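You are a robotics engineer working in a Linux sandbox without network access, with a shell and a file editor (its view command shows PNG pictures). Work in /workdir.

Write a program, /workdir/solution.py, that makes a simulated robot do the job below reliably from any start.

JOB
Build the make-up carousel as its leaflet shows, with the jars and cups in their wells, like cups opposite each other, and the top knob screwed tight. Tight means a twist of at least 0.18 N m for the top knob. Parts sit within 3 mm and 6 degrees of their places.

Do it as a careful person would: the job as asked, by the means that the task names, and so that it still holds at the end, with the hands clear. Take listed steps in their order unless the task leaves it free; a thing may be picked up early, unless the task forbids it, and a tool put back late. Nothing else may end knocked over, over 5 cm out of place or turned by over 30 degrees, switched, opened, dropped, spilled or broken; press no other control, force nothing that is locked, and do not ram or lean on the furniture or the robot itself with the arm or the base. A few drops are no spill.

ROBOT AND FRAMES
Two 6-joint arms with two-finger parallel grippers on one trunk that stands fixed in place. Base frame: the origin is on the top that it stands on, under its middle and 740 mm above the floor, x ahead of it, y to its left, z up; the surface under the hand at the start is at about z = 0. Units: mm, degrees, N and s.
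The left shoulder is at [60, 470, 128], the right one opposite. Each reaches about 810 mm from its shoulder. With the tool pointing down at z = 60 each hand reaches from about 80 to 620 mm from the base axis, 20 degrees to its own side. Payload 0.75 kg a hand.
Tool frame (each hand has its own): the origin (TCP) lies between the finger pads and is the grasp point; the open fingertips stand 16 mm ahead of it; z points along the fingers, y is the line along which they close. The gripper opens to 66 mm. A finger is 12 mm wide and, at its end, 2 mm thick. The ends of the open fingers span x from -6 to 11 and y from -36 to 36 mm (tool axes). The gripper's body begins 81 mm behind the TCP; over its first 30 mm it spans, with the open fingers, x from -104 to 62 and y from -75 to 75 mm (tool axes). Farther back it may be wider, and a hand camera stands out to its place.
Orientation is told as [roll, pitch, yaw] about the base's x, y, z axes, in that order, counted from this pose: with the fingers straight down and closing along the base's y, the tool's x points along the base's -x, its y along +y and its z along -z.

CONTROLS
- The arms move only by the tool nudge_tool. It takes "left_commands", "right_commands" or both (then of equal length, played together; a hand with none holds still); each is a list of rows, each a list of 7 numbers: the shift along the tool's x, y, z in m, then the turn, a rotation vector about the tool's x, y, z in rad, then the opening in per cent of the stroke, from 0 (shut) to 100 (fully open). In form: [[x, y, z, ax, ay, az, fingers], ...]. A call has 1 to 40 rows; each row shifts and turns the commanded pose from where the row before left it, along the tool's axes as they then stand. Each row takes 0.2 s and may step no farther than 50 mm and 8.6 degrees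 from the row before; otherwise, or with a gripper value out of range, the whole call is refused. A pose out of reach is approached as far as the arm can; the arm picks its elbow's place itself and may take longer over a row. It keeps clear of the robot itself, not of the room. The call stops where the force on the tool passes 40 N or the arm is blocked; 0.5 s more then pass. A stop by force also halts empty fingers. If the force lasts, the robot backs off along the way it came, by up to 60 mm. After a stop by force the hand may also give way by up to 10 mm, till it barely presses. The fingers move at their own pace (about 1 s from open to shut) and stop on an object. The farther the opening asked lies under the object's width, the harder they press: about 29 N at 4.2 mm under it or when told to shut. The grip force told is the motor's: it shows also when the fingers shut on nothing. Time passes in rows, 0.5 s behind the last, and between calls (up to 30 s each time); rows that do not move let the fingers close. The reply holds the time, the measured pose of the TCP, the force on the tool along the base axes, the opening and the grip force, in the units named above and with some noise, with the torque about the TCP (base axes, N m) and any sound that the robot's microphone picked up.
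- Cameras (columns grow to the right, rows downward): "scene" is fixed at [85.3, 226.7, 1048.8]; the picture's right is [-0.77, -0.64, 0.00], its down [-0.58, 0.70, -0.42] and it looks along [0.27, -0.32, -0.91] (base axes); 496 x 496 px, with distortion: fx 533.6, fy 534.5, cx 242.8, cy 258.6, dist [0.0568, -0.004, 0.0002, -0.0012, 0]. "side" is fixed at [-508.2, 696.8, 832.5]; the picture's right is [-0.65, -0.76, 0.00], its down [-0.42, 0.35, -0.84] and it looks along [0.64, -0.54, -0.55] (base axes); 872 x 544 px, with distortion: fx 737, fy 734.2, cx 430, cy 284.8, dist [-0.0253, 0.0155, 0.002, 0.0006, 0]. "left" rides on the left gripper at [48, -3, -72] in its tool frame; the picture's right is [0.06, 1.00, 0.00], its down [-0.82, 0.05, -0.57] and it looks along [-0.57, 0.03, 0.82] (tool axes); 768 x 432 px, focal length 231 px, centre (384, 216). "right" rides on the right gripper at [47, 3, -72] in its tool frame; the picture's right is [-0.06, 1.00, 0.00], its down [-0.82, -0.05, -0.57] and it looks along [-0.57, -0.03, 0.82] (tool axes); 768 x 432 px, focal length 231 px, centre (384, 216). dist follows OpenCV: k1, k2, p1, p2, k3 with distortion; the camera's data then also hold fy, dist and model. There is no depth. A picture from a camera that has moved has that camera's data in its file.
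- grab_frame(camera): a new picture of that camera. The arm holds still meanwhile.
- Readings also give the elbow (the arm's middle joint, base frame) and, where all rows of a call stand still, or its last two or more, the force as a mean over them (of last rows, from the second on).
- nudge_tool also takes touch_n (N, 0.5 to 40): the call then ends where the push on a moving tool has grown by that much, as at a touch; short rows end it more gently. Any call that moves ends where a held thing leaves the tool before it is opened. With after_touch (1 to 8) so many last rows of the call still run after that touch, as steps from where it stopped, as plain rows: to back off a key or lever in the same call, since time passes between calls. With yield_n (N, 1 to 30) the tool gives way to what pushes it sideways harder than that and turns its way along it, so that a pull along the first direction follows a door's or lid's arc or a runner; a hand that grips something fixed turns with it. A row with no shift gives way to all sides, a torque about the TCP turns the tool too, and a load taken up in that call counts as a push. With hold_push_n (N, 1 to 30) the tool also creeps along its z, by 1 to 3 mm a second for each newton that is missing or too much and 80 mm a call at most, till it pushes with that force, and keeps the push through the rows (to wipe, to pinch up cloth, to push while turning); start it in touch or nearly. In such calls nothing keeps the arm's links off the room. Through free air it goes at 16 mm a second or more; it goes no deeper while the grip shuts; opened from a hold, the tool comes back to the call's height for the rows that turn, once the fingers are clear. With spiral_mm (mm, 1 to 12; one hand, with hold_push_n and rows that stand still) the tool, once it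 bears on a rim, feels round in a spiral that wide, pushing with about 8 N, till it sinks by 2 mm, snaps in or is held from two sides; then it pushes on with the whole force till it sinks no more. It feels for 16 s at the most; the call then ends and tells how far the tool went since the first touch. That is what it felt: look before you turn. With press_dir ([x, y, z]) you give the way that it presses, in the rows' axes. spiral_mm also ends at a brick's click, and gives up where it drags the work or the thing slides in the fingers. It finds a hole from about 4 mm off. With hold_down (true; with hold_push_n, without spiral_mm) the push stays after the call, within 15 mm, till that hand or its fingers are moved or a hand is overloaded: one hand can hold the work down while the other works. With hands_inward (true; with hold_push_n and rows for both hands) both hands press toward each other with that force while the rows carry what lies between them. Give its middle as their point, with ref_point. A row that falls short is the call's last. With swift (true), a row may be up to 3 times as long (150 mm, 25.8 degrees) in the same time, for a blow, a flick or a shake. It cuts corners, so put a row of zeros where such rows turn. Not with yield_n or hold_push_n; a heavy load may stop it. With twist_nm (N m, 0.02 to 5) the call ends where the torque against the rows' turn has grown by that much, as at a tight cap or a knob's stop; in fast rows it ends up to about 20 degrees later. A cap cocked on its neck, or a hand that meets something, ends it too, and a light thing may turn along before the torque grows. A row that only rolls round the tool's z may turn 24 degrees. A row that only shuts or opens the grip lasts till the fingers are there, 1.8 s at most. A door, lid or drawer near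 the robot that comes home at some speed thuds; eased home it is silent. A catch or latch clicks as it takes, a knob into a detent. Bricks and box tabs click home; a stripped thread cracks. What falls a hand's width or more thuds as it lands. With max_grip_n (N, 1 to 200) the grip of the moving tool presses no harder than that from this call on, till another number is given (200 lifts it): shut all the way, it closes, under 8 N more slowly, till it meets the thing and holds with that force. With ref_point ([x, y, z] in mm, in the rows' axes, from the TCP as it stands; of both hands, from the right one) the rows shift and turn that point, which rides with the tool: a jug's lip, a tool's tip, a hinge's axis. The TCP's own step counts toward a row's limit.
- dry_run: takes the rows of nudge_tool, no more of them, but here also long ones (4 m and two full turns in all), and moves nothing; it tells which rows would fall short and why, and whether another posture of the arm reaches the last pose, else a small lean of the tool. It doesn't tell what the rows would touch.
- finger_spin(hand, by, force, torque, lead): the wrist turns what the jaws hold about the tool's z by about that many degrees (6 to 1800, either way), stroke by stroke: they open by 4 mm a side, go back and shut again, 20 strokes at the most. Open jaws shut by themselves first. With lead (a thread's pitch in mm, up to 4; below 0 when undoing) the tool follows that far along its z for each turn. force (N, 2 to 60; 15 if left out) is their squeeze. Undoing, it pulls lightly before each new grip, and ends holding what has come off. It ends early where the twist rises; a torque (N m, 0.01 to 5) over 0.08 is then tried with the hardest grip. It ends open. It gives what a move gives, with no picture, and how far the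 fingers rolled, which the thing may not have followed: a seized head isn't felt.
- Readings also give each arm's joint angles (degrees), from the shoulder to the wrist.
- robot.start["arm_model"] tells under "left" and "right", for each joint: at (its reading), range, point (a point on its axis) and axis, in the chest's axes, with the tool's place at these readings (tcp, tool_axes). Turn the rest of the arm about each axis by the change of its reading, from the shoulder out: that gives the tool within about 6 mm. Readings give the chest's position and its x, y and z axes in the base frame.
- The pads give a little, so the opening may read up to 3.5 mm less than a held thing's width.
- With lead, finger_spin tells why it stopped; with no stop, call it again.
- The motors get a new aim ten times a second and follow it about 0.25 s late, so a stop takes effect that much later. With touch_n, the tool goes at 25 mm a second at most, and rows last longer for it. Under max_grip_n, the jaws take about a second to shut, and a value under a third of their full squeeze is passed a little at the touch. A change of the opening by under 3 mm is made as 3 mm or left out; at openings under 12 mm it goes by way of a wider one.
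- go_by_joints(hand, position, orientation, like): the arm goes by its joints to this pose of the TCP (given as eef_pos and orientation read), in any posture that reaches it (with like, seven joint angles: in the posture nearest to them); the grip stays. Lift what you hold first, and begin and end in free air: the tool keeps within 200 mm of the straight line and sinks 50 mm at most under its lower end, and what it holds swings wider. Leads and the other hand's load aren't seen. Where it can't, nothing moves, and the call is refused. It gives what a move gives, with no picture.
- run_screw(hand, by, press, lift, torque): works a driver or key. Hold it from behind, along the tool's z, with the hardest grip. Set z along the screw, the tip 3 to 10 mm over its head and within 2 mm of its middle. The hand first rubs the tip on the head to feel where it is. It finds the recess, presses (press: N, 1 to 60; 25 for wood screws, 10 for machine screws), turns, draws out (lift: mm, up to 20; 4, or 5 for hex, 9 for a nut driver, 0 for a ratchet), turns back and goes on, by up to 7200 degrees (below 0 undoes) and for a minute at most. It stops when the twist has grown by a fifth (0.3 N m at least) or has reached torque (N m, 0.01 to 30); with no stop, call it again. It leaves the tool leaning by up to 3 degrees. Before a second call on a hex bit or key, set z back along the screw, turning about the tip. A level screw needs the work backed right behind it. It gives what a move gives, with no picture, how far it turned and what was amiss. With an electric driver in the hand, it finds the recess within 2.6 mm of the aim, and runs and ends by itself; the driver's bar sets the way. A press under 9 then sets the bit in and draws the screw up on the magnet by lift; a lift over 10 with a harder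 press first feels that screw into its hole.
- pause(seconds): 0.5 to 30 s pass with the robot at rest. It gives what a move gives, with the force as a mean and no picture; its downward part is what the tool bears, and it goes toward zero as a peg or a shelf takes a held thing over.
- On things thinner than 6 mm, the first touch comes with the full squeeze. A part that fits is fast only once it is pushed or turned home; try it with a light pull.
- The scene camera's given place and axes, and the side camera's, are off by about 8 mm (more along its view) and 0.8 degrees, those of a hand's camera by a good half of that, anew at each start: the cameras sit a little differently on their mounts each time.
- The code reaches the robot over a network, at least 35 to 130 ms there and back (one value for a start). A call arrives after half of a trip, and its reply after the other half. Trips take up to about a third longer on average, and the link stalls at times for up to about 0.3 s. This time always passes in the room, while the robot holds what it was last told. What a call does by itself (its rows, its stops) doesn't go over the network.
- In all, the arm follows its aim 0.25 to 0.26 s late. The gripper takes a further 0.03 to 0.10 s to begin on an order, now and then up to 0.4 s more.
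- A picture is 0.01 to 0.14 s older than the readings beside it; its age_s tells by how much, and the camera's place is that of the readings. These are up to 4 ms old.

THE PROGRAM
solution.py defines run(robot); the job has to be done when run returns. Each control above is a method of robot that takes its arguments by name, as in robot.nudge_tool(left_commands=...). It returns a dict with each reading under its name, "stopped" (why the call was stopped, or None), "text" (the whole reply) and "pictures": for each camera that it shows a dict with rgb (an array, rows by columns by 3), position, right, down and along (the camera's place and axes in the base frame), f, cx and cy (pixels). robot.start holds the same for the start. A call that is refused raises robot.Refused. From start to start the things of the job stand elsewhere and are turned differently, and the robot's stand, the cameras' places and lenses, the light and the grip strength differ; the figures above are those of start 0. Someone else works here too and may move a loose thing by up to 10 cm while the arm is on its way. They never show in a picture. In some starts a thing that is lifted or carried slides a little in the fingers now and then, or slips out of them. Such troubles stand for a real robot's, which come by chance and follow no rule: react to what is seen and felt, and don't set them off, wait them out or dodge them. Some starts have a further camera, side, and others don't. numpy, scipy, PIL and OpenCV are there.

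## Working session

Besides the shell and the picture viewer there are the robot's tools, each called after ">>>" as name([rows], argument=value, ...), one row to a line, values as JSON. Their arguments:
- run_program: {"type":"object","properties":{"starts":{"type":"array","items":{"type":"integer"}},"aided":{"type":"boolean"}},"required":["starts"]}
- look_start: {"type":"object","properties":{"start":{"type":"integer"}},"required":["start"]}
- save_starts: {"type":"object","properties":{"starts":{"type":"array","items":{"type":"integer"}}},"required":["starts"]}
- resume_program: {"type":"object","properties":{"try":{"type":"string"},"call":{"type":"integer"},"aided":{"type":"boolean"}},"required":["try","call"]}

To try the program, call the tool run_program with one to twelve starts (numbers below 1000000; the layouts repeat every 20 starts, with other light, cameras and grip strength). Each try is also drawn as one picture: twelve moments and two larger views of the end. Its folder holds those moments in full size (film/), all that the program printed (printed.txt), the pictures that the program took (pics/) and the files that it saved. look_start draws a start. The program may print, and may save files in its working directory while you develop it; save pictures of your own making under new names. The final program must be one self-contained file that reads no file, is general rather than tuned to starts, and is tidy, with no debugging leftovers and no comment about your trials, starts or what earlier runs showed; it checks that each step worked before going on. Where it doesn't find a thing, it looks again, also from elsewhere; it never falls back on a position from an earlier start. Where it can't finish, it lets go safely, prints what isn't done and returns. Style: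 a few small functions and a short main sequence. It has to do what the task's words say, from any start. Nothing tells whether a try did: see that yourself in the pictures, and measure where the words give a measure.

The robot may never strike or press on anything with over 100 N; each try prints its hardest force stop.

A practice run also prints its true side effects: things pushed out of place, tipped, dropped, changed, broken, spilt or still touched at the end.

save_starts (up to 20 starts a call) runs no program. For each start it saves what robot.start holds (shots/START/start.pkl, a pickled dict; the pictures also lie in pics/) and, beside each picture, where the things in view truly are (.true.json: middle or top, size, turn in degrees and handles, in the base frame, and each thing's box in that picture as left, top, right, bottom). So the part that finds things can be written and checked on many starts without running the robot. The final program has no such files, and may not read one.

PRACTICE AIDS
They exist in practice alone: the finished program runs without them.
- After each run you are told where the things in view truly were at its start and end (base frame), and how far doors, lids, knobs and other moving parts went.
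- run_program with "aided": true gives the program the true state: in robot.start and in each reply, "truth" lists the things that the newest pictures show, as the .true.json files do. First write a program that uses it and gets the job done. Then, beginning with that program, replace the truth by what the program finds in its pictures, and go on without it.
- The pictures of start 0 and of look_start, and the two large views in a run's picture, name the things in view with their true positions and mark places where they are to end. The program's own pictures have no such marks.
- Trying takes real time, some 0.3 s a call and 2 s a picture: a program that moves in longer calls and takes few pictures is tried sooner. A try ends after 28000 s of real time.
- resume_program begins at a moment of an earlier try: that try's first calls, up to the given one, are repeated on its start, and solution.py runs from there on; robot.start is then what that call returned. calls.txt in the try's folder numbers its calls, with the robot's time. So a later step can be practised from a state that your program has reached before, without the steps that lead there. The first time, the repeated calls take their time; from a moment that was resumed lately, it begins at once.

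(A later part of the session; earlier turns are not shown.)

```bash
cd /workdir/dev; cat src/h_handle.py src/i_job.py; cat dbg.py
```

```text
# ---------------------------------------------------------------- handling a part

APPROACH = 45       # the height from which the hand comes down on a part


def gape(part, grasp):
    return np.clip(54, part.span(grasp) + 14, part.span(grasp) + 24)


def takes(bench, thing, leans):
    """The ways to take hold of the thing: score, arm and grasp (the tool's pose in the thing's frame)."""
    obstacles, ways = bench.obstacles(thing), []
    for arm, grasp in itertools.product(bench.arms, thing.part.grasps(leans)):
        cost = tilt(grasp @ DOWN) / 10 + norm(thing.pose[:3, 3] - arm.pivots[0]) / 500
        grasps, opening = [spin(turn) @ grasp for turn in thing.part.spins], gape(thing.part, grasp)
        ways.append(best((ease(arm, [thing.pose @ grasp, raised(thing.pose @ grasp, APPROACH)], opening, obstacles) - cost, arm, grasp)
                         for grasp in grasps))
    return sorted(filter(None, ways), key=lambda way: -way[0])


def transfer(ways, part, paths, obstacles):
    """The best plan to take a part in one of the ways and bring it along one of the paths (lists of its poses):
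    score, arm, grasp, the path's number and the part's turn about its own axis."""
    plan = None
    for score, arm, grasp in ways:
        if plan is None or plan[0] < score - 1:
            plan = best([plan] + [(score + ease(arm, [pose @ spin(turn) @ grasp for pose in path], part.span(grasp) + 6, obstacles),
                                   arm, grasp, number, turn) for number, path in enumerate(paths) for turn in part.turns])
    return plan


def sight(view, thing):
    """Measures anew where a thing rests; tells whether the view shows it there."""
    part, level = thing.part, tilt(thing.pose) < 1 and not isinstance(thing.part, Disc)
    spread = [4, 4, .2 if part is DIVIDER and level else 1.5] + ([.5, .5, 4] if level else [4, 4, 4])
    fit = freer = best_fit([view], part, thing.pose, spread)
    for _ in range(2 * int(fit.support < SURE)):        # it may lean on the mat's edge
        freer = best_fit([view], part, freer.pose, [4, 4, 3, 10, 10, 4], (10 * ROLL, 10 * PITCH))
    if freer.support > max(fit.support + .2, .7):
        fit, level = freer, level and tilt(freer.pose) < 8
    if shown := fit.support > (.35 if part.tint is GREY else .5) and fit.seen > .3:     # dark parts hardly show on the mat
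        thing.pose = upright(fit.pose, fit.pose[2, 3]) if level else fit.pose
    return shown


def hover(bench, arm, thing, grasp):
    """Takes the open hand over the thing and looks at it; tells whether it is turned as it was thought to be."""
    arm.opening = gape(thing.part, grasp)
    bench.reach(arm, raised(thing.pose @ grasp, APPROACH))
    view, thought = arm.look(), thing.pose
    if not sight(view, thing):
        raise Trouble(f'the {thing.part.name} is no longer there')
    if thing.part.mouth and view.shows_reversed(thing):
        thing.pose = thing.pose @ thing.part.resting((0, 180, 0))
    return norm(gap(thing.pose, thought)[3:]) < 15


def pick(bench, arm, thing, grasp):
    """From over the thing, comes down on it, watching it, shuts the fingers on it and lifts it."""
    part = thing.part
    arm.move(raised(thing.pose @ grasp, 25), 20)
    arm.settle(raised(thing.pose @ grasp, 14), 1.2)
    if not sight(arm.look(), thing):
        raise Trouble(f'the {part.name} is no longer there')
    arm.move(thing.pose @ grasp, 5)
    arm.grip(0, part.squeeze)
    if not arm.grips(part.span(grasp)):
        raise Trouble(f'the fingers did not get the {part.name}')
    arm.hold(thing, grasp)
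    bench.loose.remove(thing)
    arm.move(raised(arm.pose, 25), 8)


def sight_held(arm):
    """Measures how the part sits in the fingers, in which it may have slid or pivoted. Gives the view, less what it hides."""
    view, pad, gripped = arm.look(), arm.pose @ frame(PAD), frame(-PAD) @ arm.held
    slips = itertools.product((0, 4, 8, 12), (0, -12, 12, -24, 24) if arm.part is DIVIDER else [0])
    poses = [raised(pad @ frame(turn=(0, pivot, 0)) @ gripped, -slide) for slide, pivot in slips]
    fits = [best_fit([view], arm.part, pose, [2, 2, 2, 3, 3, 3], [np.r_[3 * pad[:3, 0], 0, 0, 0]]) for pose in poses]
    fit = max(fits, key=lambda fit: fit.support - .018 * norm(gap(fit.pose @ inv(gripped), pad)))
    if not arm.grips():
        raise Trouble(f'the {arm.part.name} has slipped')
    if fit.support > .5:
        arm.held = inv(arm.pose) @ fit.pose
    view.cover(carried(arm.pose @ arm.held, arm.part.surface()))
    return view


def release(arm, rise):
    """Lets go and lifts the hand. Gives the thing as it was left."""
    thing = Thing(arm.part, arm.pose @ arm.held)
    arm.grip(arm.width + 9)
    arm.hold(None)
    arm.move(raised(arm.pose, rise), 15)
    return thing


def set_down(bench, arm, goal):
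    """Puts what the arm holds on the table."""
    bench.reach(arm, raised(goal, 12) @ inv(arm.held))
    sight_held(arm)
    arm.move(raised(goal, 5) @ inv(arm.held), 4)
    arm.press = arm.part.weight
    arm.move(raised(goal, -1.5) @ inv(arm.held), 3)
    arm.press = 0
    thing = release(arm, APPROACH + 10)
    thing.pose = frame((*(thing.pose - goal)[:2, 3], 0)) @ goal
    bench.loose.append(thing)
    if not sight(arm.look(), thing):
        raise Trouble(f'the {thing.part.name} does not rest where it was put')


def open_places(bench, part, but):
    """A few roomy places, well apart, to put the part down on; those midway between the arms come first."""
    places, space = bench.spots(part, part.radius + 25, but)
    chosen, midway = [], (abs(places[:, :2] - [335, 0]) < [50, 6]).all(1)
    for place in places[np.argsort(norm(places - [340, 0, 0], axis=1) / 8 - np.minimum(space, part.radius + 60) - 40 * midway)]:
        if len(chosen) < 8 and all(norm(place - other) > 60 for other in chosen):
            chosen.append(place)
    return [frame(place) for place in chosen]


def onto_table(bench, thing, ways):
    """The best arm, grasp and goal to put the thing on an open place, or None: upright if a hand can do that, if possible
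    where both hands reach it; else on its side, if possible so that it can be stood up from there."""
    def hands(goal, leans):
        return len({arm for score, arm, _ in takes(bench, Thing(part, goal), leans) if score > -10})

    part, places = thing.part, open_places(bench, thing.part, thing)
    standing = [place @ spin(yaw) for place in places for yaw in range(0, part.turns[1], 45)]
    lying = [place @ part.resting((0, 90, 0), yaw) for place in places for yaw in range(0, 360, 45) if tilt(thing.pose) > 30]
    shared, handy = (goal for goal in standing if hands(goal, part.leans) == 2), (goal for goal in lying if hands(goal, (-45, 45)))
    for goals in map(list, (shared, standing, handy, lying)):
        if plan := transfer(ways, part, [[goal, raised(goal, APPROACH)] for goal in goals], bench.obstacles(thing)):
            _, arm, grasp, number, turn = plan
            return arm, grasp, goals[number] @ spin(turn)


def pushes(bench, thing):
    """The ways to push the thing into free room with shut fingers: score, arm, and the tool's poses on its way."""
    obstacles, points = bench.obstacles(thing), thing.surface()
    for heading, aside in itertools.product(range(0, 360, 20), (0, -.5, .5)):
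        course = frame(thing.middle(), (0, 0, heading))
        back, side, _ = carried(inv(course), points).min(0)
        way = carried(course, [(back + ahead, aside * side, 0) for ahead in (-16, 15, 50)])
        way[:, 2] = max(points[:, 2].min(), *floor_at(bench.mat, way[:, :2])) + 18
        halfway, moved = points + 25 * course[:3, 0], points + 50 * course[:3, 0]
        room = min(distance_matrix(moved, obstacles).min(), 3 * distance_matrix(halfway, obstacles).min(), 25)
        if room > 10 and (moved[:, 2] > floor_at(bench.mat, moved[:, :2]) - 4).all():
            for arm, yaw in itertools.product(bench.arms, range(0, 360, 90)):
                tools = [pointing(place, heading + yaw) for place in way]
                yield ease(arm, tools, 0, obstacles) + room / 3 - 3 * abs(aside), arm, tools


def untangle(bench, things):
    """Pushes one of the things away from the others."""
    if plan := best(push for thing in things for push in pushes(bench, thing)):
        _, arm, (first, _, last) = plan
        arm.opening = 0
        bench.reach(arm, raised(first, APPROACH))
        for tool in first, last, raised(last, APPROACH):
            arm.move(tool, 5)


def rearrange(bench, thing):
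    """Moves a thing that cannot be built in from where it is. If no hand can take it, a neighbour is moved off;
    if that cannot be done either, it is pushed free."""
    def distance(other):
        return -99 if other is thing else norm(other.surface() - thing.middle(), axis=1).min()

    for other in sorted(bench.loose, key=distance):
        if distance(other) < 100 and (plan := onto_table(bench, other, takes(bench, other, range(-150, 151, 15)))):
            arm, grasp, goal = plan
            if distance(Thing(other.part, goal)) > distance(other) + 20:
                if hover(bench, arm, other, grasp):
                    pick(bench, arm, other, grasp)
                    set_down(bench, arm, goal)
                return
    untangle(bench, [other for other in bench.loose if distance(other) < thing.part.radius + 10])
    raise Trouble(f'no hand could take the {thing.part.name} as it lay')


# ---------------------------------------------------------------- the steps of the leaflet

SITE = (160, 3)         # where both arms reach all round the carousel
PRESS = 3               # a part is aimed this much under its seat
SNUG, TIGHT = 1.2, 2.2  # degrees by which the wrist trails its command at twists of 0.12 and 0.3 N m


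def heights(*values):
    return [frame((0, 0, value)) for value in values]


def around(radius, first, count):
    return [spin(first + 360 / count * i) @ frame((radius, 0, 4)) for i in range(count)]


def descent(entry, end=-PRESS):
    """The way onto the post or into a well that begins this high over the seat."""
    return heights(entry + 5, max(entry - 11, end), end)


# A divider goes in outer end first; the ring slides the last of its way, as the post meets the hand; the knob gets a first turn.
SLOTTING = [frame((0, 0, up), (0, pitch, 0)) for up, pitch in ((29, 14), (17, 14), (11, 9), (4, 3), (-PRESS, 0))]
STROKE = [spin(0), spin(-85), spin(-170)]
# The parts in their order, their seats on the uppermost disc so far, and the way into a seat.
LEAFLET = [(RING, heights(14), descent(152, 64)),
           (LARGE, heights(24), descent(142, 0)),
           (DIVIDER, around(49.7, 0, 4), SLOTTING),
           (JAR, around(56, 45, 4), descent(5.4)),
           (SLEEVE, heights(62), descent(80)),
           (SMALL, heights(78), descent(64)),
           (TALL, around(43, 45, 2), descent(6.3)),
           (LOW, around(43, 135, 2), descent(6.3)),
           (COLLAR, heights(42), descent(22)),
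           (KNOB, heights(58), heights(11) + [raised(turn, -PRESS) for turn in STROKE])]


def loose_one(bench, part):
    """The nearest such part; after failures, one of the others."""
    things = sorted((thing for thing in bench.loose if thing.part is part), key=lambda thing: norm(thing.pose[:2, 3] - SITE))
    if not things:
        raise Trouble(f'no {part.name} is to be seen')
    return things[bench.failures // 2 % len(things)]


def haul(foot, places, arm, grasp):
    """The foot's pose on the first of the places to which the arm can bring it."""
    q = arm.solve(foot.pose @ grasp)
    least = q[1] if arm.torques(q, FOOT.weight)[1] > STRENGTH else BACKMOST
    swing = bearing(foot.pose[:3, 0]) - bearing(foot.pose[:3, 3] - arm.pivots[0])
    for place, turn in itertools.product(places, (0, 40, -40, 80, -80)):
        goal = frame(place, (0, 0, swing + turn + bearing(place - arm.pivots[0])))
        if (posture := arm.solve(goal @ grasp)) is not None and posture[1] >= least:
            return goal
    return foot.pose


def stand_foot(bench):
    """Takes the foot as near as an arm can to a place with room for the whole carousel; once it is there, books it."""
    bench.loose, bench.built = bench.loose + bench.built[:1], []
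    foot = loose_one(bench, FOOT)
    bench.site = min(bench.spots(FOOT, LARGE.radius + 5, foot)[0], key=lambda place: norm(place[:2] - SITE))
    if norm(bench.site - foot.pose[:3, 3]) < 15:
        bench.built.append(Thing(FOOT, upright(foot.pose, bench.site[2])))
        return bench.loose.remove(foot)
    places = sorted(bench.spots(FOOT, FOOT.radius + 10, foot)[0], key=lambda place: norm(place - bench.site))[:150]
    plans = [(score, arm, grasp, haul(foot, places, arm, grasp)) for score, arm, grasp in takes(bench, foot, (0, 12, 24))]
    plan = best((score - norm(goal[:3, 3] - bench.site) / 4, arm, grasp, goal) for score, arm, grasp, goal in plans)
    if plan is None:
        raise Trouble('no hand can get at the foot')
    _, arm, grasp, goal = plan
    hover(bench, arm, foot, grasp)
    pick(bench, arm, foot, grasp)
    set_down(bench, arm, goal)


def turning(bench, thing, grasp, turns):
    """The best arm and grasp to take a built thing through these turns, after their score."""
    obstacles, opening = bench.obstacles(thing), thing.part.width + 12
    tools = [[thing.pose @ turn @ spin(start) @ grasp for turn in turns] for start in range(0, 360, 10)]
    plan = best((ease(arm, way + [raised(way[-1], APPROACH)], opening, obstacles), arm, inv(thing.pose) @ way[0])
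                for arm in bench.arms for way in tools)
    if plan is None:
        raise Trouble(f'no hand can turn the {thing.part.name}')
    return plan


def turn_tier(bench, angle):
    tier = bench.base
    _, arm, grasp = turning(bench, tier, *tier.part.grasps([0]), [spin(0), spin(angle / 2), spin(angle)])
    arm.opening = tier.part.width + 14
    bench.reach(arm, raised(tier.pose @ grasp, 100))
    if not bench.sight_base(arm.look()):
        raise Trouble('the carousel is no longer there')
    arm.move(raised(tier.pose @ grasp, 25), 20)
    arm.settle(raised(tier.pose @ grasp, 15), 1)
    arm.move(tier.pose @ grasp, 5)
    arm.grip(0)
    bench.shift(tier.pose @ spin(angle), bench.upper())
    arm.move(tier.pose @ grasp)
    arm.grip(tier.part.width + 12)
    arm.move(raised(arm.pose, 100), 15)
    if not bench.sight_base(arm.look()):
        raise Trouble('the tier did not turn as meant')


def plan_seating(bench, thing, seats, way):
    """The best plan to bring the thing into one of the seats; the large tier is turned if that brings a seat to hand."""
    ways, base, plans = takes(bench, thing, thing.part.leans), bench.base.pose, []
    for angle in (0, 45, -45, 90, -90) if ways and thing.part in (DIVIDER, JAR) else [0]:
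        bench.shift(base @ spin(angle), bench.upper())
        plan = transfer(ways, thing.part, [[bench.base.pose @ seat @ step for step in way] for seat in seats], bench.obstacles(thing))
        bench.shift(base, bench.upper())
        plans.append(plan and (plan[0] - 4 * (angle != 0), angle, *plan[1:]))
< truncated lines 298-346 >
...goal, spread)
        if fit.support > SURE and book(bench, Thing(part, fit.pose), [seat]):
            return
    perches = [goal @ frame((0, 0, up), (0, pitch, 0)) for up in range(0, 21, 5) for pitch in range(-30, 31, 10)]
    fit = likeliest([best_fit(views, part, perch, spread) for perch in perches], goal)
    if fit.support < .5:
        raise Trouble(f'the {part.name} is not in its place')
    bench.loose.append(Thing(part, fit.pose))


def build_in(bench, part, seats, way):
    """Fetches one such part and puts it into a free one of the seats, or does what has to come before that."""
    def off_axis(thing):
        return norm(thing.surface()[:, :2] - bench.base.pose[:2, 3], axis=1).min()

    seats = [seat for seat in seats if all(norm((bench.base.pose @ seat - thing.pose)[:3, 3]) > 6 for thing in bench.built)]
    thing = loose_one(bench, part)
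    if book(bench, thing, seats):
        return bench.loose.remove(thing)
    for other in bench.loose:
        if part is LARGE and other is not thing and off_axis(other) < part.radius + 2:
            return rearrange(bench, other)
    plan = plan_seating(bench, thing, seats, way)
    if plan is None or plan[0] < -25:
        return rearrange(bench, thing)
    _, angle, arm, grasp, number, turn = plan
    if angle:
        turn_tier(bench, angle)
    if isinstance(part, Disc) and off_axis(thing) > 30:
        bench.reach(arm, bench.base.pose @ seats[number] @ way[0] @ spin(turn) @ grasp)
        if not bench.sight_base(arm.look()):
            raise Trouble('the carousel is no longer there')
    if hover(bench, arm, thing, grasp):
        pick(bench, arm, thing, grasp)
        insert(bench, arm, seats[number], way, turn)
        release(arm, max(55, (way[0] - way[-1])[2, 3] + 10))
        check_seat(bench, arm, part, seats[number])


def advance(bench, count):
    """Works on till the build has that many parts. A foot that has been pushed aside is brought back while it is light."""
    for _ in range(12):
        if not bench.built or len(bench.built) < 3 and norm(bench.built[0].pose[:3, 3] - bench.site) > 25:
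            stand_foot(bench)
        else:
            build_in(bench, *next(step for step in LEAFLET if lacks(bench.built, step[0])))
        if len(bench.built) >= count:
            return
    raise Trouble('the build does not get on')


def stroke(arm, tool, press):
    """Grips the knob, turns it clockwise while bearing down so that the foot stays, and lets go.
    Gives the most by which the wrist trailed, a measure of the twist."""
    arm.settle(tool, 1)
    arm.synchronise(arm.aim)
    arm.grip(0)
    if not arm.grips(KNOB.width):
        raise Trouble('the fingers did not get the top knob')
    q, width, arm.press = arm.q, arm.width, press
    roll = np.eye(6)[5] * -np.sign(arm.chain(q)[1][5, 5])
    command, turned, end, most = arm.slack(q)[0], 0, 165, 0
    while turned < end and most < TIGHT and arm.width > width - 1.4:        # weak fingers skid off a tight knob
        angles = turned + (np.array([5, 10, 15]) if most < .8 else np.array([4]))
        arm.play([command + roll * angle for angle in (*angles, angles[-1], angles[-1])])
        turned = angles[-1]
        most = max(most, turned + (command - arm.q) @ roll)
        if most > SNUG:
            end = min(end, turned + 60)
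    arm.press = 0
    arm.play([arm.slack(np.where(roll, arm.q, q))[0]] * 3)
    arm.grip(KNOB.width + 10)
    return most


def sight_knob(bench, arm):
    """Measures the knob's pose anew; the carousel, which each stroke drags a little, goes with it."""
    *others, knob = bench.built
    before = knob.pose
    if not sight(arm.look(), knob):
        raise Trouble('the top knob is not on the post')
    bench.shift(frame((*(knob.pose - before)[:2, 3], 0)) @ bench.base.pose, others)
    return knob.pose


def tighten(bench):
    """Screws the knob down stroke by stroke, till it sits on the collar and bears the twist."""
    knob, hard = bench.built[-1], []
    _, arm, grasp = turning(bench, knob, pointing((0, 0, 20), 0), STROKE)
    arm.opening = KNOB.width + 10
    bench.reach(arm, raised(knob.pose @ grasp, APPROACH))
    bench.sight_base(arm.look())
    for _ in range(24):
        lag = stroke(arm, sight_knob(bench, arm) @ grasp, 7 + 2 * len(hard))
        if lag > SNUG:
            hard.append(lag)
            arm.move(raised(arm.pose, APPROACH), 15)
        if lag >= TIGHT or len(hard) > 2:
            break
    if max(hard, default=0) < .8 * TIGHT or (sight_knob(bench, arm) - bench.base.pose)[2, 3] > 53.5:
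        raise Trouble('the top knob is not tight')


# ---------------------------------------------------------------- the job

def let_go(bench):
    """Puts down whatever is held, and takes both hands clear."""
    for arm in bench.arms:
        arm.press = 0
        arm.synchronise()
        if arm.part and arm.grips():
            plan = onto_table(bench, Thing(arm.part, arm.source), [(0, arm, inv(arm.held))])
            set_down(bench, arm, plan[2] if plan else arm.source)
        if arm.opening == 0:
            arm.grip(arm.width + 12)
            arm.hold(None)
    for arm in sorted(bench.arms, key=lambda arm: abs(arm.pose[1, 3])):
        bench.park(arm)


def persist(bench, step, *details):
    """Does a step; when it fails, clears the hands, looks the table over and tries it another way."""
    for bench.failures in range(8):
        try:
            if bench.failures or len(bench.loose + bench.built) < COUNT:
                let_go(bench)
                survey(bench, np.roll([0, 45, -45], bench.failures // 2))
            step(bench, *details)
            for arm in bench.arms:
                arm.shunned.clear()
            return
        except (Trouble, ValueError) as trouble:        # the latter: a search or a fit with nothing to go on
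            print(f'Trouble: {trouble}.')
            for arm in bench.arms:
                arm.shunned.append(arm.pose)
    raise Trouble


def run(robot):
    bench = Bench(robot)
    try:
        for count in range(COUNT):
            persist(bench, advance, count + 1)
        persist(bench, tighten)
        print('The carousel is built and its knob is tight.')
    except Trouble:
        print('Not done:', *(f'{part.name},' for part in PARTS if lacks(bench.built, part)), 'tightening the knob.')
    for _ in range(3):
        with contextlib.suppress(Trouble):
            return let_go(bench)

import pickle, json, time, traceback
np.set_printoptions(suppress=True,precision=1,linewidth=200)
TWIST=[0]; LOG=[]; TAG=['']; CALLS=[0]; CHECK=[]; NOTES=[]; CLOCK=[0]; FITS=[]; ALL=[]
def fmt(x):
    if isinstance(x,(float,np.floating)): return '%.2f'%x
    if isinstance(x,np.ndarray): return '['+' '.join('%.1f'%v for v in x.ravel())+']'
    return str(x)
def say(*a): print(*map(fmt,a),flush=True)
def note(*a): NOTES.append('%d#%d '%(CLOCK[0],CALLS[0])+' '.join(map(fmt,a))); say('!!',NOTES[-1])
class Counted:
    def __init__(s,robot): s.robot=robot; s.start=robot.start; s.Refused=robot.Refused
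    def __getattr__(s,n):
        def call(**k):
            CALLS[0]+=1; r=getattr(s.robot,n)(**k); CLOCK[0]=r.get('time',CLOCK[0])
            for l in r.get('text','').split('\n'):
                if any(w in l.lower() for w in ('sound','thud','click','crack')): note('heard',TAG[0],l[:90])
            return r
        return call
def snap(self):
    r=self.robot.grab_frame(camera=self.side); pic=r['pictures'][self.side]
    LOG.append(dict(kind='pic',side=self.side,tag=TAG[0],pic={k:v for k,v in pic.items() if k!='rgb'},call=CALLS[0],q=self.q,width=self.width,errors=self.errors.copy(),white=self.white.copy(),part=self.part and self.part.name,held=self.held,time=self.reply['time'],truth=r.get('truth'),fits=[]))
    v=View(self,pic); v.entry=LOG[-1]; return v
Arm.look=snap
def truth(start,name):
    out={}
    for c in ['scene','side','left','right']:
        try: d=json.load(open(f'/workdir/shots/{start%20}/pics/000_{c}.true.json'))
        except Exception: continue
        for t in d['things']:
            if t['name']==name: out[tuple(t['centre'])]=t
    return list(out.values())
class Fake:
    def __init__(s,start): s.start=start
    def go_by_joints(s,**k): return s.start
    class Refused(Exception): pass
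def wrap(name,owner=None):
    def deco(g):
        f=getattr(owner,name) if owner else globals()[name]
        h=lambda *a,**k: g(f,*a,**k)
        setattr(owner,name,h) if owner else globals().__setitem__(name,h)
    return deco
@wrap('play',Arm)
def _(f,self,commands,**k):
    q0=self.q
    try: f(self,commands,**k)
    finally: TWIST[0]=max(TWIST[0],abs(self.reply[self.side+'_ft_torque'][2])) if TAG[0]=='stroke' else 0; LOG.append(dict(kind='move',side=self.side,tag=TAG[0],call=CALLS[0],q0=q0,commands=np.array(commands),q=self.q,time=self.reply['time'],part=self.part and self.part.name,width=self.width,force=self.reply[self.side+'_contact_force']))
@wrap('__init__',Fit)
def _(f,self,views,part,guess,*a,**k):
    f(self,views,part,guess,*a,**k); self.guess=guess; FITS[:]=[self]
@wrap('best_fit')
def _(f,views,part,guess,*a,**k):
    r=f(views,part,guess,*a,**k); r.guess=guess; FITS[:]=[r]; ALL.append(r); del ALL[:-40]; return r
@wrap('likeliest')
def _(f,fits,guess):
    r=f(fits,guess); r.guess=guess; FITS[:]=[r]; return r
def told(what):
    r=FITS[0]; say('  ',what,'#%d'%getattr(r.view,'entry',{}).get('call',0),gap(r.pose,r.guess),r.support,r.seen)
    if hasattr(r.view,'entry'): r.view.entry['fits'].append(dict(what=what,part=r.part.name,guess=r.guess,pose=r.pose,support=r.support,seen=r.seen))
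@wrap('sight')
def _(f,*a): r=f(*a); told('sight'); return r
@wrap('sight_base',Bench)
def _(f,*a): r=f(*a); told('base'); return r
@wrap('sight_held')
def _(f,arm):
    g=arm.pose@arm.held; ALL.clear(); r=f(arm); T=arm.pose@arm.held; FITS[:]=[min(ALL,key=lambda x:(abs(x.pose-T).sum().round(3),-x.support)) if abs(T-g).sum()>1e-6 else max(ALL,key=lambda x:x.support)]; FITS[0].guess=g; told('held %.1f'%arm.width); d=gap(FITS[0].pose,FITS[0].guess)
    if norm(d[:3])>2.5 or norm(d[3:])>5 or FITS[0].support<.5: note('held',arm.part.name,d,FITS[0].support)
    return r
@wrap('check_seat')
def _(f,*a):
    n=len(a[0].built)
    try: f(*a)
    finally: told('seated')
    if len(a[0].built)==n: note('misplaced',a[2].name,gap(FITS[0].pose,FITS[0].guess))
@wrap('settle',Arm)
def _(f,arm,goal,within):
    n=CALLS[0]; f(arm,goal,within); say('   settle',CALLS[0]-n,gap(arm.pose,goal)[:3])
@wrap('move',Arm)
def _(f,arm,goal,pace=30):
    f(arm,goal,pace)
    if pace<8 and pace!=6: say('   move',gap(arm.pose,goal)[:3],np.array(arm.reply[arm.side+'_contact_force']))
@wrap('grip',Arm)
def _(f,arm,opening,*a):
    f(arm,opening,*a)
    if not opening: say('   grip',arm.width,arm.reply[arm.side+'_grasp_force'])
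@wrap('hover')
def _(f,bench,arm,thing,grasp):
    TAG[0]='pick '+thing.part.name; t=thing.pose@grasp; say(' pick',thing.part.name,arm.side,thing.pose[:3,3],'tilt',tilt(thing.pose),'lean',tilt(grasp@DOWN),'yaw',bearing(-t[:,0]),'t',CLOCK[0]); r=f(bench,arm,thing,grasp)
    if not r: note('reversed',thing.part.name,tilt(thing.pose))
    return r
@wrap('pick')
def _(f,bench,arm,thing,grasp):
    f(bench,arm,thing,grasp); TAG[0]='carry '+thing.part.name
@wrap('insert')
def _(f,bench,arm,seat,way,turn):
    part=arm.part; TAG[0]='insert '+part.name; t=bench.base.pose@seat@spin(turn)@inv(arm.held); say(' insert',(bench.base.pose@seat)[:3,3],'yaw',bearing(-t[:,0])); n=len(LOG)
    try: f(bench,arm,seat,way,turn)
    finally:
        n=sum(e['kind']=='pic' for e in LOG[n:])
        if n>1: note(part.name,'x%d'%n)
    TAG[0]='placed '+part.name
@wrap('plan_seating')
def _(f,bench,thing,*a):
    t=time.process_time(); r=f(bench,thing,*a); say(' plan',thing.part.name,r and r[0],r and r[1],'cpu',time.process_time()-t); return r
@wrap('turn_tier')
def _(f,bench,angle): TAG[0]='turn'; say(' turn',angle); f(bench,angle)
@wrap('rearrange')
def _(f,bench,thing): note('rearrange',thing.part.name,thing.pose[:3,3],tilt(thing.pose)); f(bench,thing)
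@wrap('set_down')
def _(f,bench,arm,goal): TAG[0]='set down'; say(' set down',goal[:3,3]); return f(bench,arm,goal)
@wrap('stroke')
def _(f,*a): TAG[0]='stroke'; r=f(*a); say(' stroke',r,a[1][2,3],'ft',TWIST[0]); TWIST[0]=0; return r
@wrap('calibrate')
def _(f,arms,S):
    r=f(arms,S); say('calibrated',len(S),r[1])
    for e in LOG:
        if e['kind']=='pic': e['errors']=arms[e['side']=='right'].errors
    return r
@wrap('survey')
def _(f,bench,yaws):
    TAG[0]='survey'; n=len(LOG); f(bench,yaws); n=sum(e['kind']=='pic' for e in LOG[n:])
    say('survey',n,'pictures',*bench.mat,*['%s(%d,%d,%.0f%s)'%(t.part.name.split()[-1 if t.part in(KNOB,SLEEVE,FOOT,RING,JAR) else 0][:3],*t.pose[:3,3],'/%d'%tilt(t.pose) if tilt(t.pose)>1 else '') for t in bench.loose])
    if len(bench.loose+bench.built)<19 or n not in (14,26): note('survey',n,'lacks',*[p.name for p in PARTS if p.count>sum(t.part is p for t in bench.loose+bench.built)])
@wrap('__init__',Trouble)
def _(f,self,*a):
    f(self,*a)
    if a: note(TAG[0]+':',a[0][:110])
def state(b): return dict(call=CALLS[0],site=b.site,mat=b.mat,fixtures=b.fixtures,loose=[(t.part.name,t.pose) for t in b.loose],built=[(t.part.name,t.pose) for t in b.built],arms=[{k:np.copy(getattr(a,k)) for k in ('errors','bias','white','opening')} for a in b.arms])
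NAMED={p.name:p for p in PARTS}
def restore(b,S):
    b.site=S.get('site'); b.mat,b.fixtures=S['mat'],S['fixtures']; b.loose,b.built=([Thing(NAMED[n],p) for n,p in S[k]] for k in ('loose','built'))
    for a,d in zip(b.arms,S['arms']): a.__dict__.update(d)
RESUME=None
@wrap('persist')
def _(f,bench,step,*a):
    CHECK.append(state(bench))
    if RESUME and len(CHECK)<=RESUME[1]: return
    if RESUME and len(CHECK)==RESUME[1]+1:
        restore(bench,RESUME[0]['check'][RESUME[1]]); CALLS[0]=RESUME[0]['check'][RESUME[1]]['call']; CHECK[:]=RESUME[0]['check'][:RESUME[1]+1]
        for arm in bench.arms: arm.robot=RESUME[2]; arm.read(RESUME[2].start); arm.synchronise()
    say('STEP',len(CHECK)-1,'call',CALLS[0],'t',CLOCK[0]); return f(bench,step,*a)
def resume(run_name,step):
    global RESUME
    RESUME=[pickle.load(open(f'/workdir/runs/{run_name}/log.pkl','rb')),step]
@wrap('run')
def _(f,robot):
    robot=Counted(robot); start=robot.start
    if RESUME: RESUME.append(robot); start=RESUME[0]['start']; robot=Fake(start)
    try: f(robot)
    except Exception: traceback.print_exc(limit=-6,file=__import__('sys').stdout)
    finally:
        pickle.dump(dict(per=14,start=start,log=LOG,check=CHECK,notes=NOTES),open('log.pkl','wb'))
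        print('\n'*3+'.'*1200+'\nSUMMARY t',CLOCK[0],'cpu',round(time.process_time()),'steps',len(CHECK)); print('\n'.join(NOTES)[-1500:])
@wrap('accept',Bench)
def _(f,bench,fit): FITS[:]=[fit]; return f(bench,fit)
@wrap('untangle')
def _(f,bench,things): TAG[0]='push'; note('untangle',*[t.part.name for t in things]); f(bench,things)
```

```bash
cd /workdir/dev; sed -n 108,175p src/i_job.py; cat off.py; cat t40.py; cat e31.py; ls ../runs | tail -40
```

```text
def plan_seating(bench, thing, seats, way):
    """The best plan to bring the thing into one of the seats; the large tier is turned if that brings a seat to hand."""
    ways, base, plans = takes(bench, thing, thing.part.leans), bench.base.pose, []
    for angle in (0, 45, -45, 90, -90) if ways and thing.part in (DIVIDER, JAR) else [0]:
        bench.shift(base @ spin(angle), bench.upper())
        plan = transfer(ways, thing.part, [[bench.base.pose @ seat @ step for step in way] for seat in seats], bench.obstacles(thing))
        bench.shift(base, bench.upper())
        plans.append(plan and (plan[0] - 4 * (angle != 0), angle, *plan[1:]))
        if plan and plan[0] > ways[0][0] - 5:
            break
    return best(plans)


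def insert(bench, arm, seat, way, turn):
    """Takes the held part along the way into its seat; where it is held up, it is lifted and tried a little aside."""
    def tool(step):
        return bench.base.pose @ seat @ step @ spin(turn) @ inv(arm.held)

    def lower(steps):
        for step in steps:
            arm.move(tool(step), 3 if norm(gap(tool(step), arm.pose)[:3]) < 25 else 7)
            if gap(arm.pose, tool(step))[2] > 7:
                break
        return gap(arm.pose, tool(steps[-1]))[2] < PRESS + min(way[0][2, 3] / 3.4, 9)

    bench.reach(arm, tool(frame((6 * (arm.part is DIVIDER), 0, 7)) @ way[0]))       # a divider comes down well off the hub
    for aside in (0, 0), (0, 0), (1.5, 0), (-1.5, 0), (0, 1.5), (0, -1.5):
        if not bench.sight_base(sight_held(arm)) and not isinstance(arm.part, Disc):
            raise Trouble('the carousel is no longer there')
        steps = [frame((*aside, 0)) @ step for step in way]
        arm.settle(tool(steps[0]), .5)
        if lower(steps[1:]):
            return
        arm.move(raised(tool(steps[0]), 7), 6)
    raise Trouble(f'the {arm.part.name} does not go into its place')


def book(bench, thing, seats):
    """Books the thing as built in if it is in one of the seats; tells whether it is."""
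    for seat in seats:
        miss = gap(thing.pose, bench.base.pose @ seat)
        if norm(miss[:2]) < 3 and miss[2] + tilt(thing.pose) / 3.5 < 3:
            bench.built.append(Thing(thing.part, upright(thing.pose, thing.pose[2, 3] - miss[2])))
            return True
    return False


def check_seat(bench, arm, part, seat):
    """Looks from several sides whether the part is in its seat, and books it as built in or as loose."""
    views, spread = [arm.look()], [2, 2, 1.5, 3, 3, 4]
    if not isinstance(part, Disc):
        bench.sight_base(views[0])
    goal = bench.base.pose @ seat
    for turn in 35, -70:
        arm.move(raised(nudged(arm.pose, turn * YAW), max(0, 170 - arm.pose[2, 3])))
        views.append(arm.look())
        fit = best_fit(views, part, goal, spread)
        if fit.support > SURE and book(bench, Thing(part, fit.pose), [seat]):
            return
    perches = [goal @ frame((0, 0, up), (0, pitch, 0)) for up in range(0, 21, 5) for pitch in range(-30, 31, 10)]
    fit = likeliest([best_fit(views, part, perch, spread) for perch in perches], goal)
    if fit.support < .5:
        raise Trouble(f'the {part.name} is not in its place')
    bench.loose.append(Thing(part, fit.pose))


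def build_in(bench, part, seats, way):
    """Fetches one such part and puts it into a free one of the seats, or does what has to come before that."""
"""offline use of the sources"""
import glob
from scipy.optimize import least_squares
from show import load,grid,zoom
for f in sorted(glob.glob('/workdir/dev/src/*.py')): exec(compile(open(f).read(),f,'exec'))
exec(open('/workdir/dev/dbg.py').read())
def arms_of(start): return {s:Arm(Fake(start),s) for s in ('left','right')}
def view_of(arms,e,errors=True):
    if "rgb" not in e["pic"]: e=dict(e,pic=dict(e["pic"],rgb=cv2.imread(e["file"])[...,::-1]))
    if "white" in e: arms[e["side"]].white=e["white"]
    a=arms[e['side']]; a.q=e['q']; a.width=e.get('width',e.get('w'))
    if errors and 'errors' in e and len(e['errors'])==len(a.errors): a.errors=e['errors']
    return View(a,e['pic'])
def draw(v,items=(),c=None,half=None,s=1,mask=True,gain=1):
    im=np.clip(v.rgb*gain,0,255).astype(np.uint8)
    if c is None: c,half=(384,216),(384,216)
    elif len(c)==3: c=v.project(np.array(c,float))
    hx,hy=(half,half) if np.isscalar(half) else half
    if mask: im[cv2.morphologyEx(v.free,cv2.MORPH_GRADIENT,np.ones((2,2)))>0]=(0,255,0)
    im=zoom(im,c,half,s)
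    for (o,T),col in zip(items,itertools.cycle([(255,0,0),(0,255,255),(255,255,0),(255,0,255)])):
        for u in (v.project(carried(T,o[:,:3]))-[c[0]-hx,c[1]-hy])*s:
            if abs(u).max()<5000: cv2.circle(im,tuple(int(x) for x in np.round(u*8)),7,col,-1,cv2.LINE_AA,3)
    return im
class Kinematic:
    """robot stand-in: follows commands exactly, shows the start pictures"""
    class Refused(Exception): pass
    def __init__(s,n):
        s.start=pickle.load(open(f'/workdir/shots/{n}/start.pkl','rb')); s.r=dict(s.start); s.a=arms_of(s.start); s.T={k:a.reading for k,a in s.a.items()}; s.q={k:a.q for k,a in s.a.items()}; s.calls=0
    def put(s,k,T):
        a=s.a[k]; a.limits=np.array(s.start['arm_model'][k]['range'])[JOINTS].T; q=a.nearest(T,s.q[k])
        if norm(gap(T,a.chain(q)[0]))>1: print('cannot follow',k,T[:3,3],q)
        s.T[k]=T; s.q[k]=q; q=q+(q-a.slack(q)[0]); T=a.chain(q)[0]
        s.r=dict(s.r); s.r[k+'_eef_pos']=T[:3,3]; s.r[k+'_orientation']=Rotation.from_matrix((T@DOWN)[:3,:3]).as_euler('xyz',degrees=True); s.r[k+'_joint angles']=list(np.insert(q,2,0))
    def go_by_joints(s,hand,position,orientation,like):
        s.put(hand,frame(position,Rotation.from_euler('xyz',orientation,degrees=True).as_rotvec(degrees=True))@DOWN); return s.r
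    def nudge_tool(s,left_commands=None,right_commands=None,**kw):
        s.calls+=1
        for k,rows in (('left',left_commands),('right',right_commands)):
            for r in rows or []:
                assert norm(r[:3])<.05 and np.degrees(norm(r[3:6]))<8.6 or not any(r[:5]) and abs(np.degrees(r[5]))<24,r
                s.put(k,s.T[k]@frame(np.array(r[:3])*1000,np.degrees(r[3:6]))); s.r['time']+=.2
        s.r['time']+=.5
        for k,rows in (('left',left_commands),('right',right_commands)):
            if rows: s.r[k+'_grip_width']=rows[-1][6]*.66
        return s.r
    def finger_spin(s,**k): return dict(s.r,stopped='x',text='')
    def grab_frame(s,camera): return dict(pictures={camera:s.start['pictures'][camera]})
def measure(V,model,x,reaches=(6,4,2,1.5,1.5),faint=.03):
    """multi-view fit of model(x)->outline in world coordinates"""
    x=np.array(x,float); I=np.eye(4)
    for reach in reaches:
        O=model(x); obs=[]
        for v in V:
            n,d,st=v.edges(O,I,reach); ok=st>faint; obs.append((v,ok,n[ok],(v.project(O[:,:3])+d[:,None]*n)[ok]))
        def res(x):
            O=model(x); return np.concatenate([((v.project(O[ok,:3])-m)*n).sum(1) for v,ok,n,m in obs])
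        o=least_squares(res,x,loss='cauchy',f_scale=max(.3,reach/5)); x=o.x
    return x,np.median(abs(o.fun)).round(2),len(o.fun)
def line(a,b,sign,count=12):
    a,b=np.array(a,float),np.array(b,float); t=(np.arange(count)+.5)/count
    return np.c_[a+t[:,None]*(b-a),np.tile((b-a)/norm(b-a),(count,1)),np.full(count,sign)]
def mosaic(V,z=20,res=.8,xr=(60,600),yr=(-560,520)):
    X,Y=np.meshgrid(np.arange(xr[1],xr[0],-res),np.arange(yr[1],yr[0],-res),indexing='ij'); P=np.stack([X,Y,X*0+z],-1)
    best=np.zeros(X.shape); out=np.zeros(P.shape,np.uint8)
    for v in V:
        u=v.project(P); d=P-v.pose[:3,3]; w=(-d[...,2]/norm(d,axis=2))**3/norm(d,axis=2)*v.shows(u); m=w>best
        out[m]=np.clip(v.sample(u),0,255)[m]; best=np.maximum(best,w)
    for x in range(100,xr[1],100): out[int((xr[1]-x)/res),::6]=(255,0,0); cv2.putText(out,str(x),(0,int((xr[1]-x)/res)),0,.4,(255,255,0))
    for y in range(-500,yr[1],100): out[::6,int((yr[1]-y)/res)]=(255,0,0); cv2.putText(out,str(y),(int((yr[1]-y)/res),12),0,.4,(255,255,0))
    return out
"""offline surveys: t40.py run... ; reruns locate on every survey of the run"""
import sys,off
from off import *
G=off.__dict__; G['say']=lambda *a:None
def surveys(D):
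    n=D.get('per',12); n0=n+12
    E=[e for e in D['log'] if e['kind']=='pic']; out=[]; cur=[]
    for e in E:
        if e['tag']=='survey' and (not cur or e['call']-cur[-1]['call']<16): cur.append(e)
        else:
            if cur: out.append(cur)
            cur=[e] if e['tag']=='survey' else []
    if cur: out.append(cur)
    res=[out[0][:n0]]; out[0]=out[0][n0:]
    return res+[s[i:i+n] for s in out for i in range(0,len(s),n)]
def short(t): return '%s(%d,%d,%.0f%s)'%(t.part.name.split()[-1 if t.part in(KNOB,SLEEVE,FOOT,RING,JAR) else 0][:3],*t.pose[:3,3],'/%d'%tilt(t.pose) if tilt(t.pose)>1 else '')
def setup(run,k,n=24):
    D=load(run); A=arms_of(D['start']); S=surveys(D)[k][:n]
    white={e['side']:e['white'] for e in D['log'] if e['kind']=='pic'}
    V=[view_of(A,dict(e,white=white[e['side']])) for e in S]
    c=[c for c in D['check'] if c['call']<=S[0]['call']][-1]; mat=[c['mat'] for c in D['check'] if c['mat'] is not None]
    b=Bench(Fake(D['start'])); b.arms=list(A.values()); b.mat=find_mat(V) if k==0 or not mat else mat[0]; b.fixtures=fixtures(b.mat); b.built=[Thing(NAMED[n],p) for n,p in c['built']]
    return D,V,b
if __name__=='__main__':
  for a in sys.argv[1:]:
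    run,ks=a.split(':')
    for k in map(int,ks.split(',')):
        D,V,b=setup(run,k,99); t=time.time()
        if b.built: p=b.base.pose; b.seek_base(V); print('  base',gap(b.base.pose,p),round(time.time()-t))
        F=locate(V,b.mat,b.fixtures,b.built); print(run,k,len(V),*b.mat,round(time.time()-t),'s',len(F),*map(short,F[len(b.built):]),flush=True)
# practice only: things are let fall on purpose, to exercise the recovery
RNG=[None]; LEFT=[None]; DROPPED={}; P_DROP=.3
@wrap('pick')
def _(f,bench,arm,thing,grasp):
    if RNG[0] is None: RNG[0]=np.random.default_rng(int(abs(arm.zero).sum()*1000+abs(arm.mount).sum()*1e4)+SEED)
    key=len(CHECK); LEFT[0]=None
    f(bench,arm,thing,grasp)
    if key not in DROPPED: DROPPED[key]=1; LEFT[0]=1+int(RNG[0].exponential(16)) if RNG[0].random()<P_DROP else None
SEED=2
@wrap('play',Arm)
def _(f,self,commands,**k):
    if self.part and LEFT[0] is not None and self.opening==0:
        if LEFT[0]<len(commands):
            n=LEFT[0]; LEFT[0]=None; f(self,commands[:n+1],**k); note('DROP',self.part.name,(self.pose@self.held)[:3,3])
            self.opening=self.width+8; f(self,[commands[n]]*4); self.hold(None); self.synchronise(); raise Trouble('dropped')
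        LEFT[0]-=len(commands)
    f(self,commands,**k)
039_start109
039_start112
039_start115
039_start118
039_start4
039_start46
040_start4
041_start100
041_start102
041_start107
041_start114
041_start117
041_start119
042_start124
042_start125
042_start126
042_start127
042_start128
042_start129
042_start130
042_start131
042_start132
042_start133
042_start134
042_start135
043_start136
043_start137
043_start138
043_start139
043_start140
043_start141
043_start142
043_start143
043_start144
043_start145
043_start146
043_start147
044_start145
045_start145
046_start145
```

```bash
cd /workdir; cat runs/043_start145/printed.txt; echo; cat runs/043_start146/printed.txt; ls runs/043_start146; nproc; free -g
```

```text
Trouble: the low cup is no longer there.
The carousel is built and its knob is tight.

Trouble: the divider is not in its place.
Trouble: the divider is no longer there.
Trouble: the divider does not go into its place.
Trouble: the divider is not in its place.
Trouble: the divider does not go into its place.
Trouble: the divider does not go into its place.
Trouble: the divider does not go into its place.
Trouble: the powder jar is not in its place.
The carousel is built and its knob is tight.
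calls.txt
film
film.png
pics
printed.txt
solution.py
2
               total        used        free      shared  buff/cache   available
Mem:               3           0           3           0           0           3
Swap:              0           0           0
```

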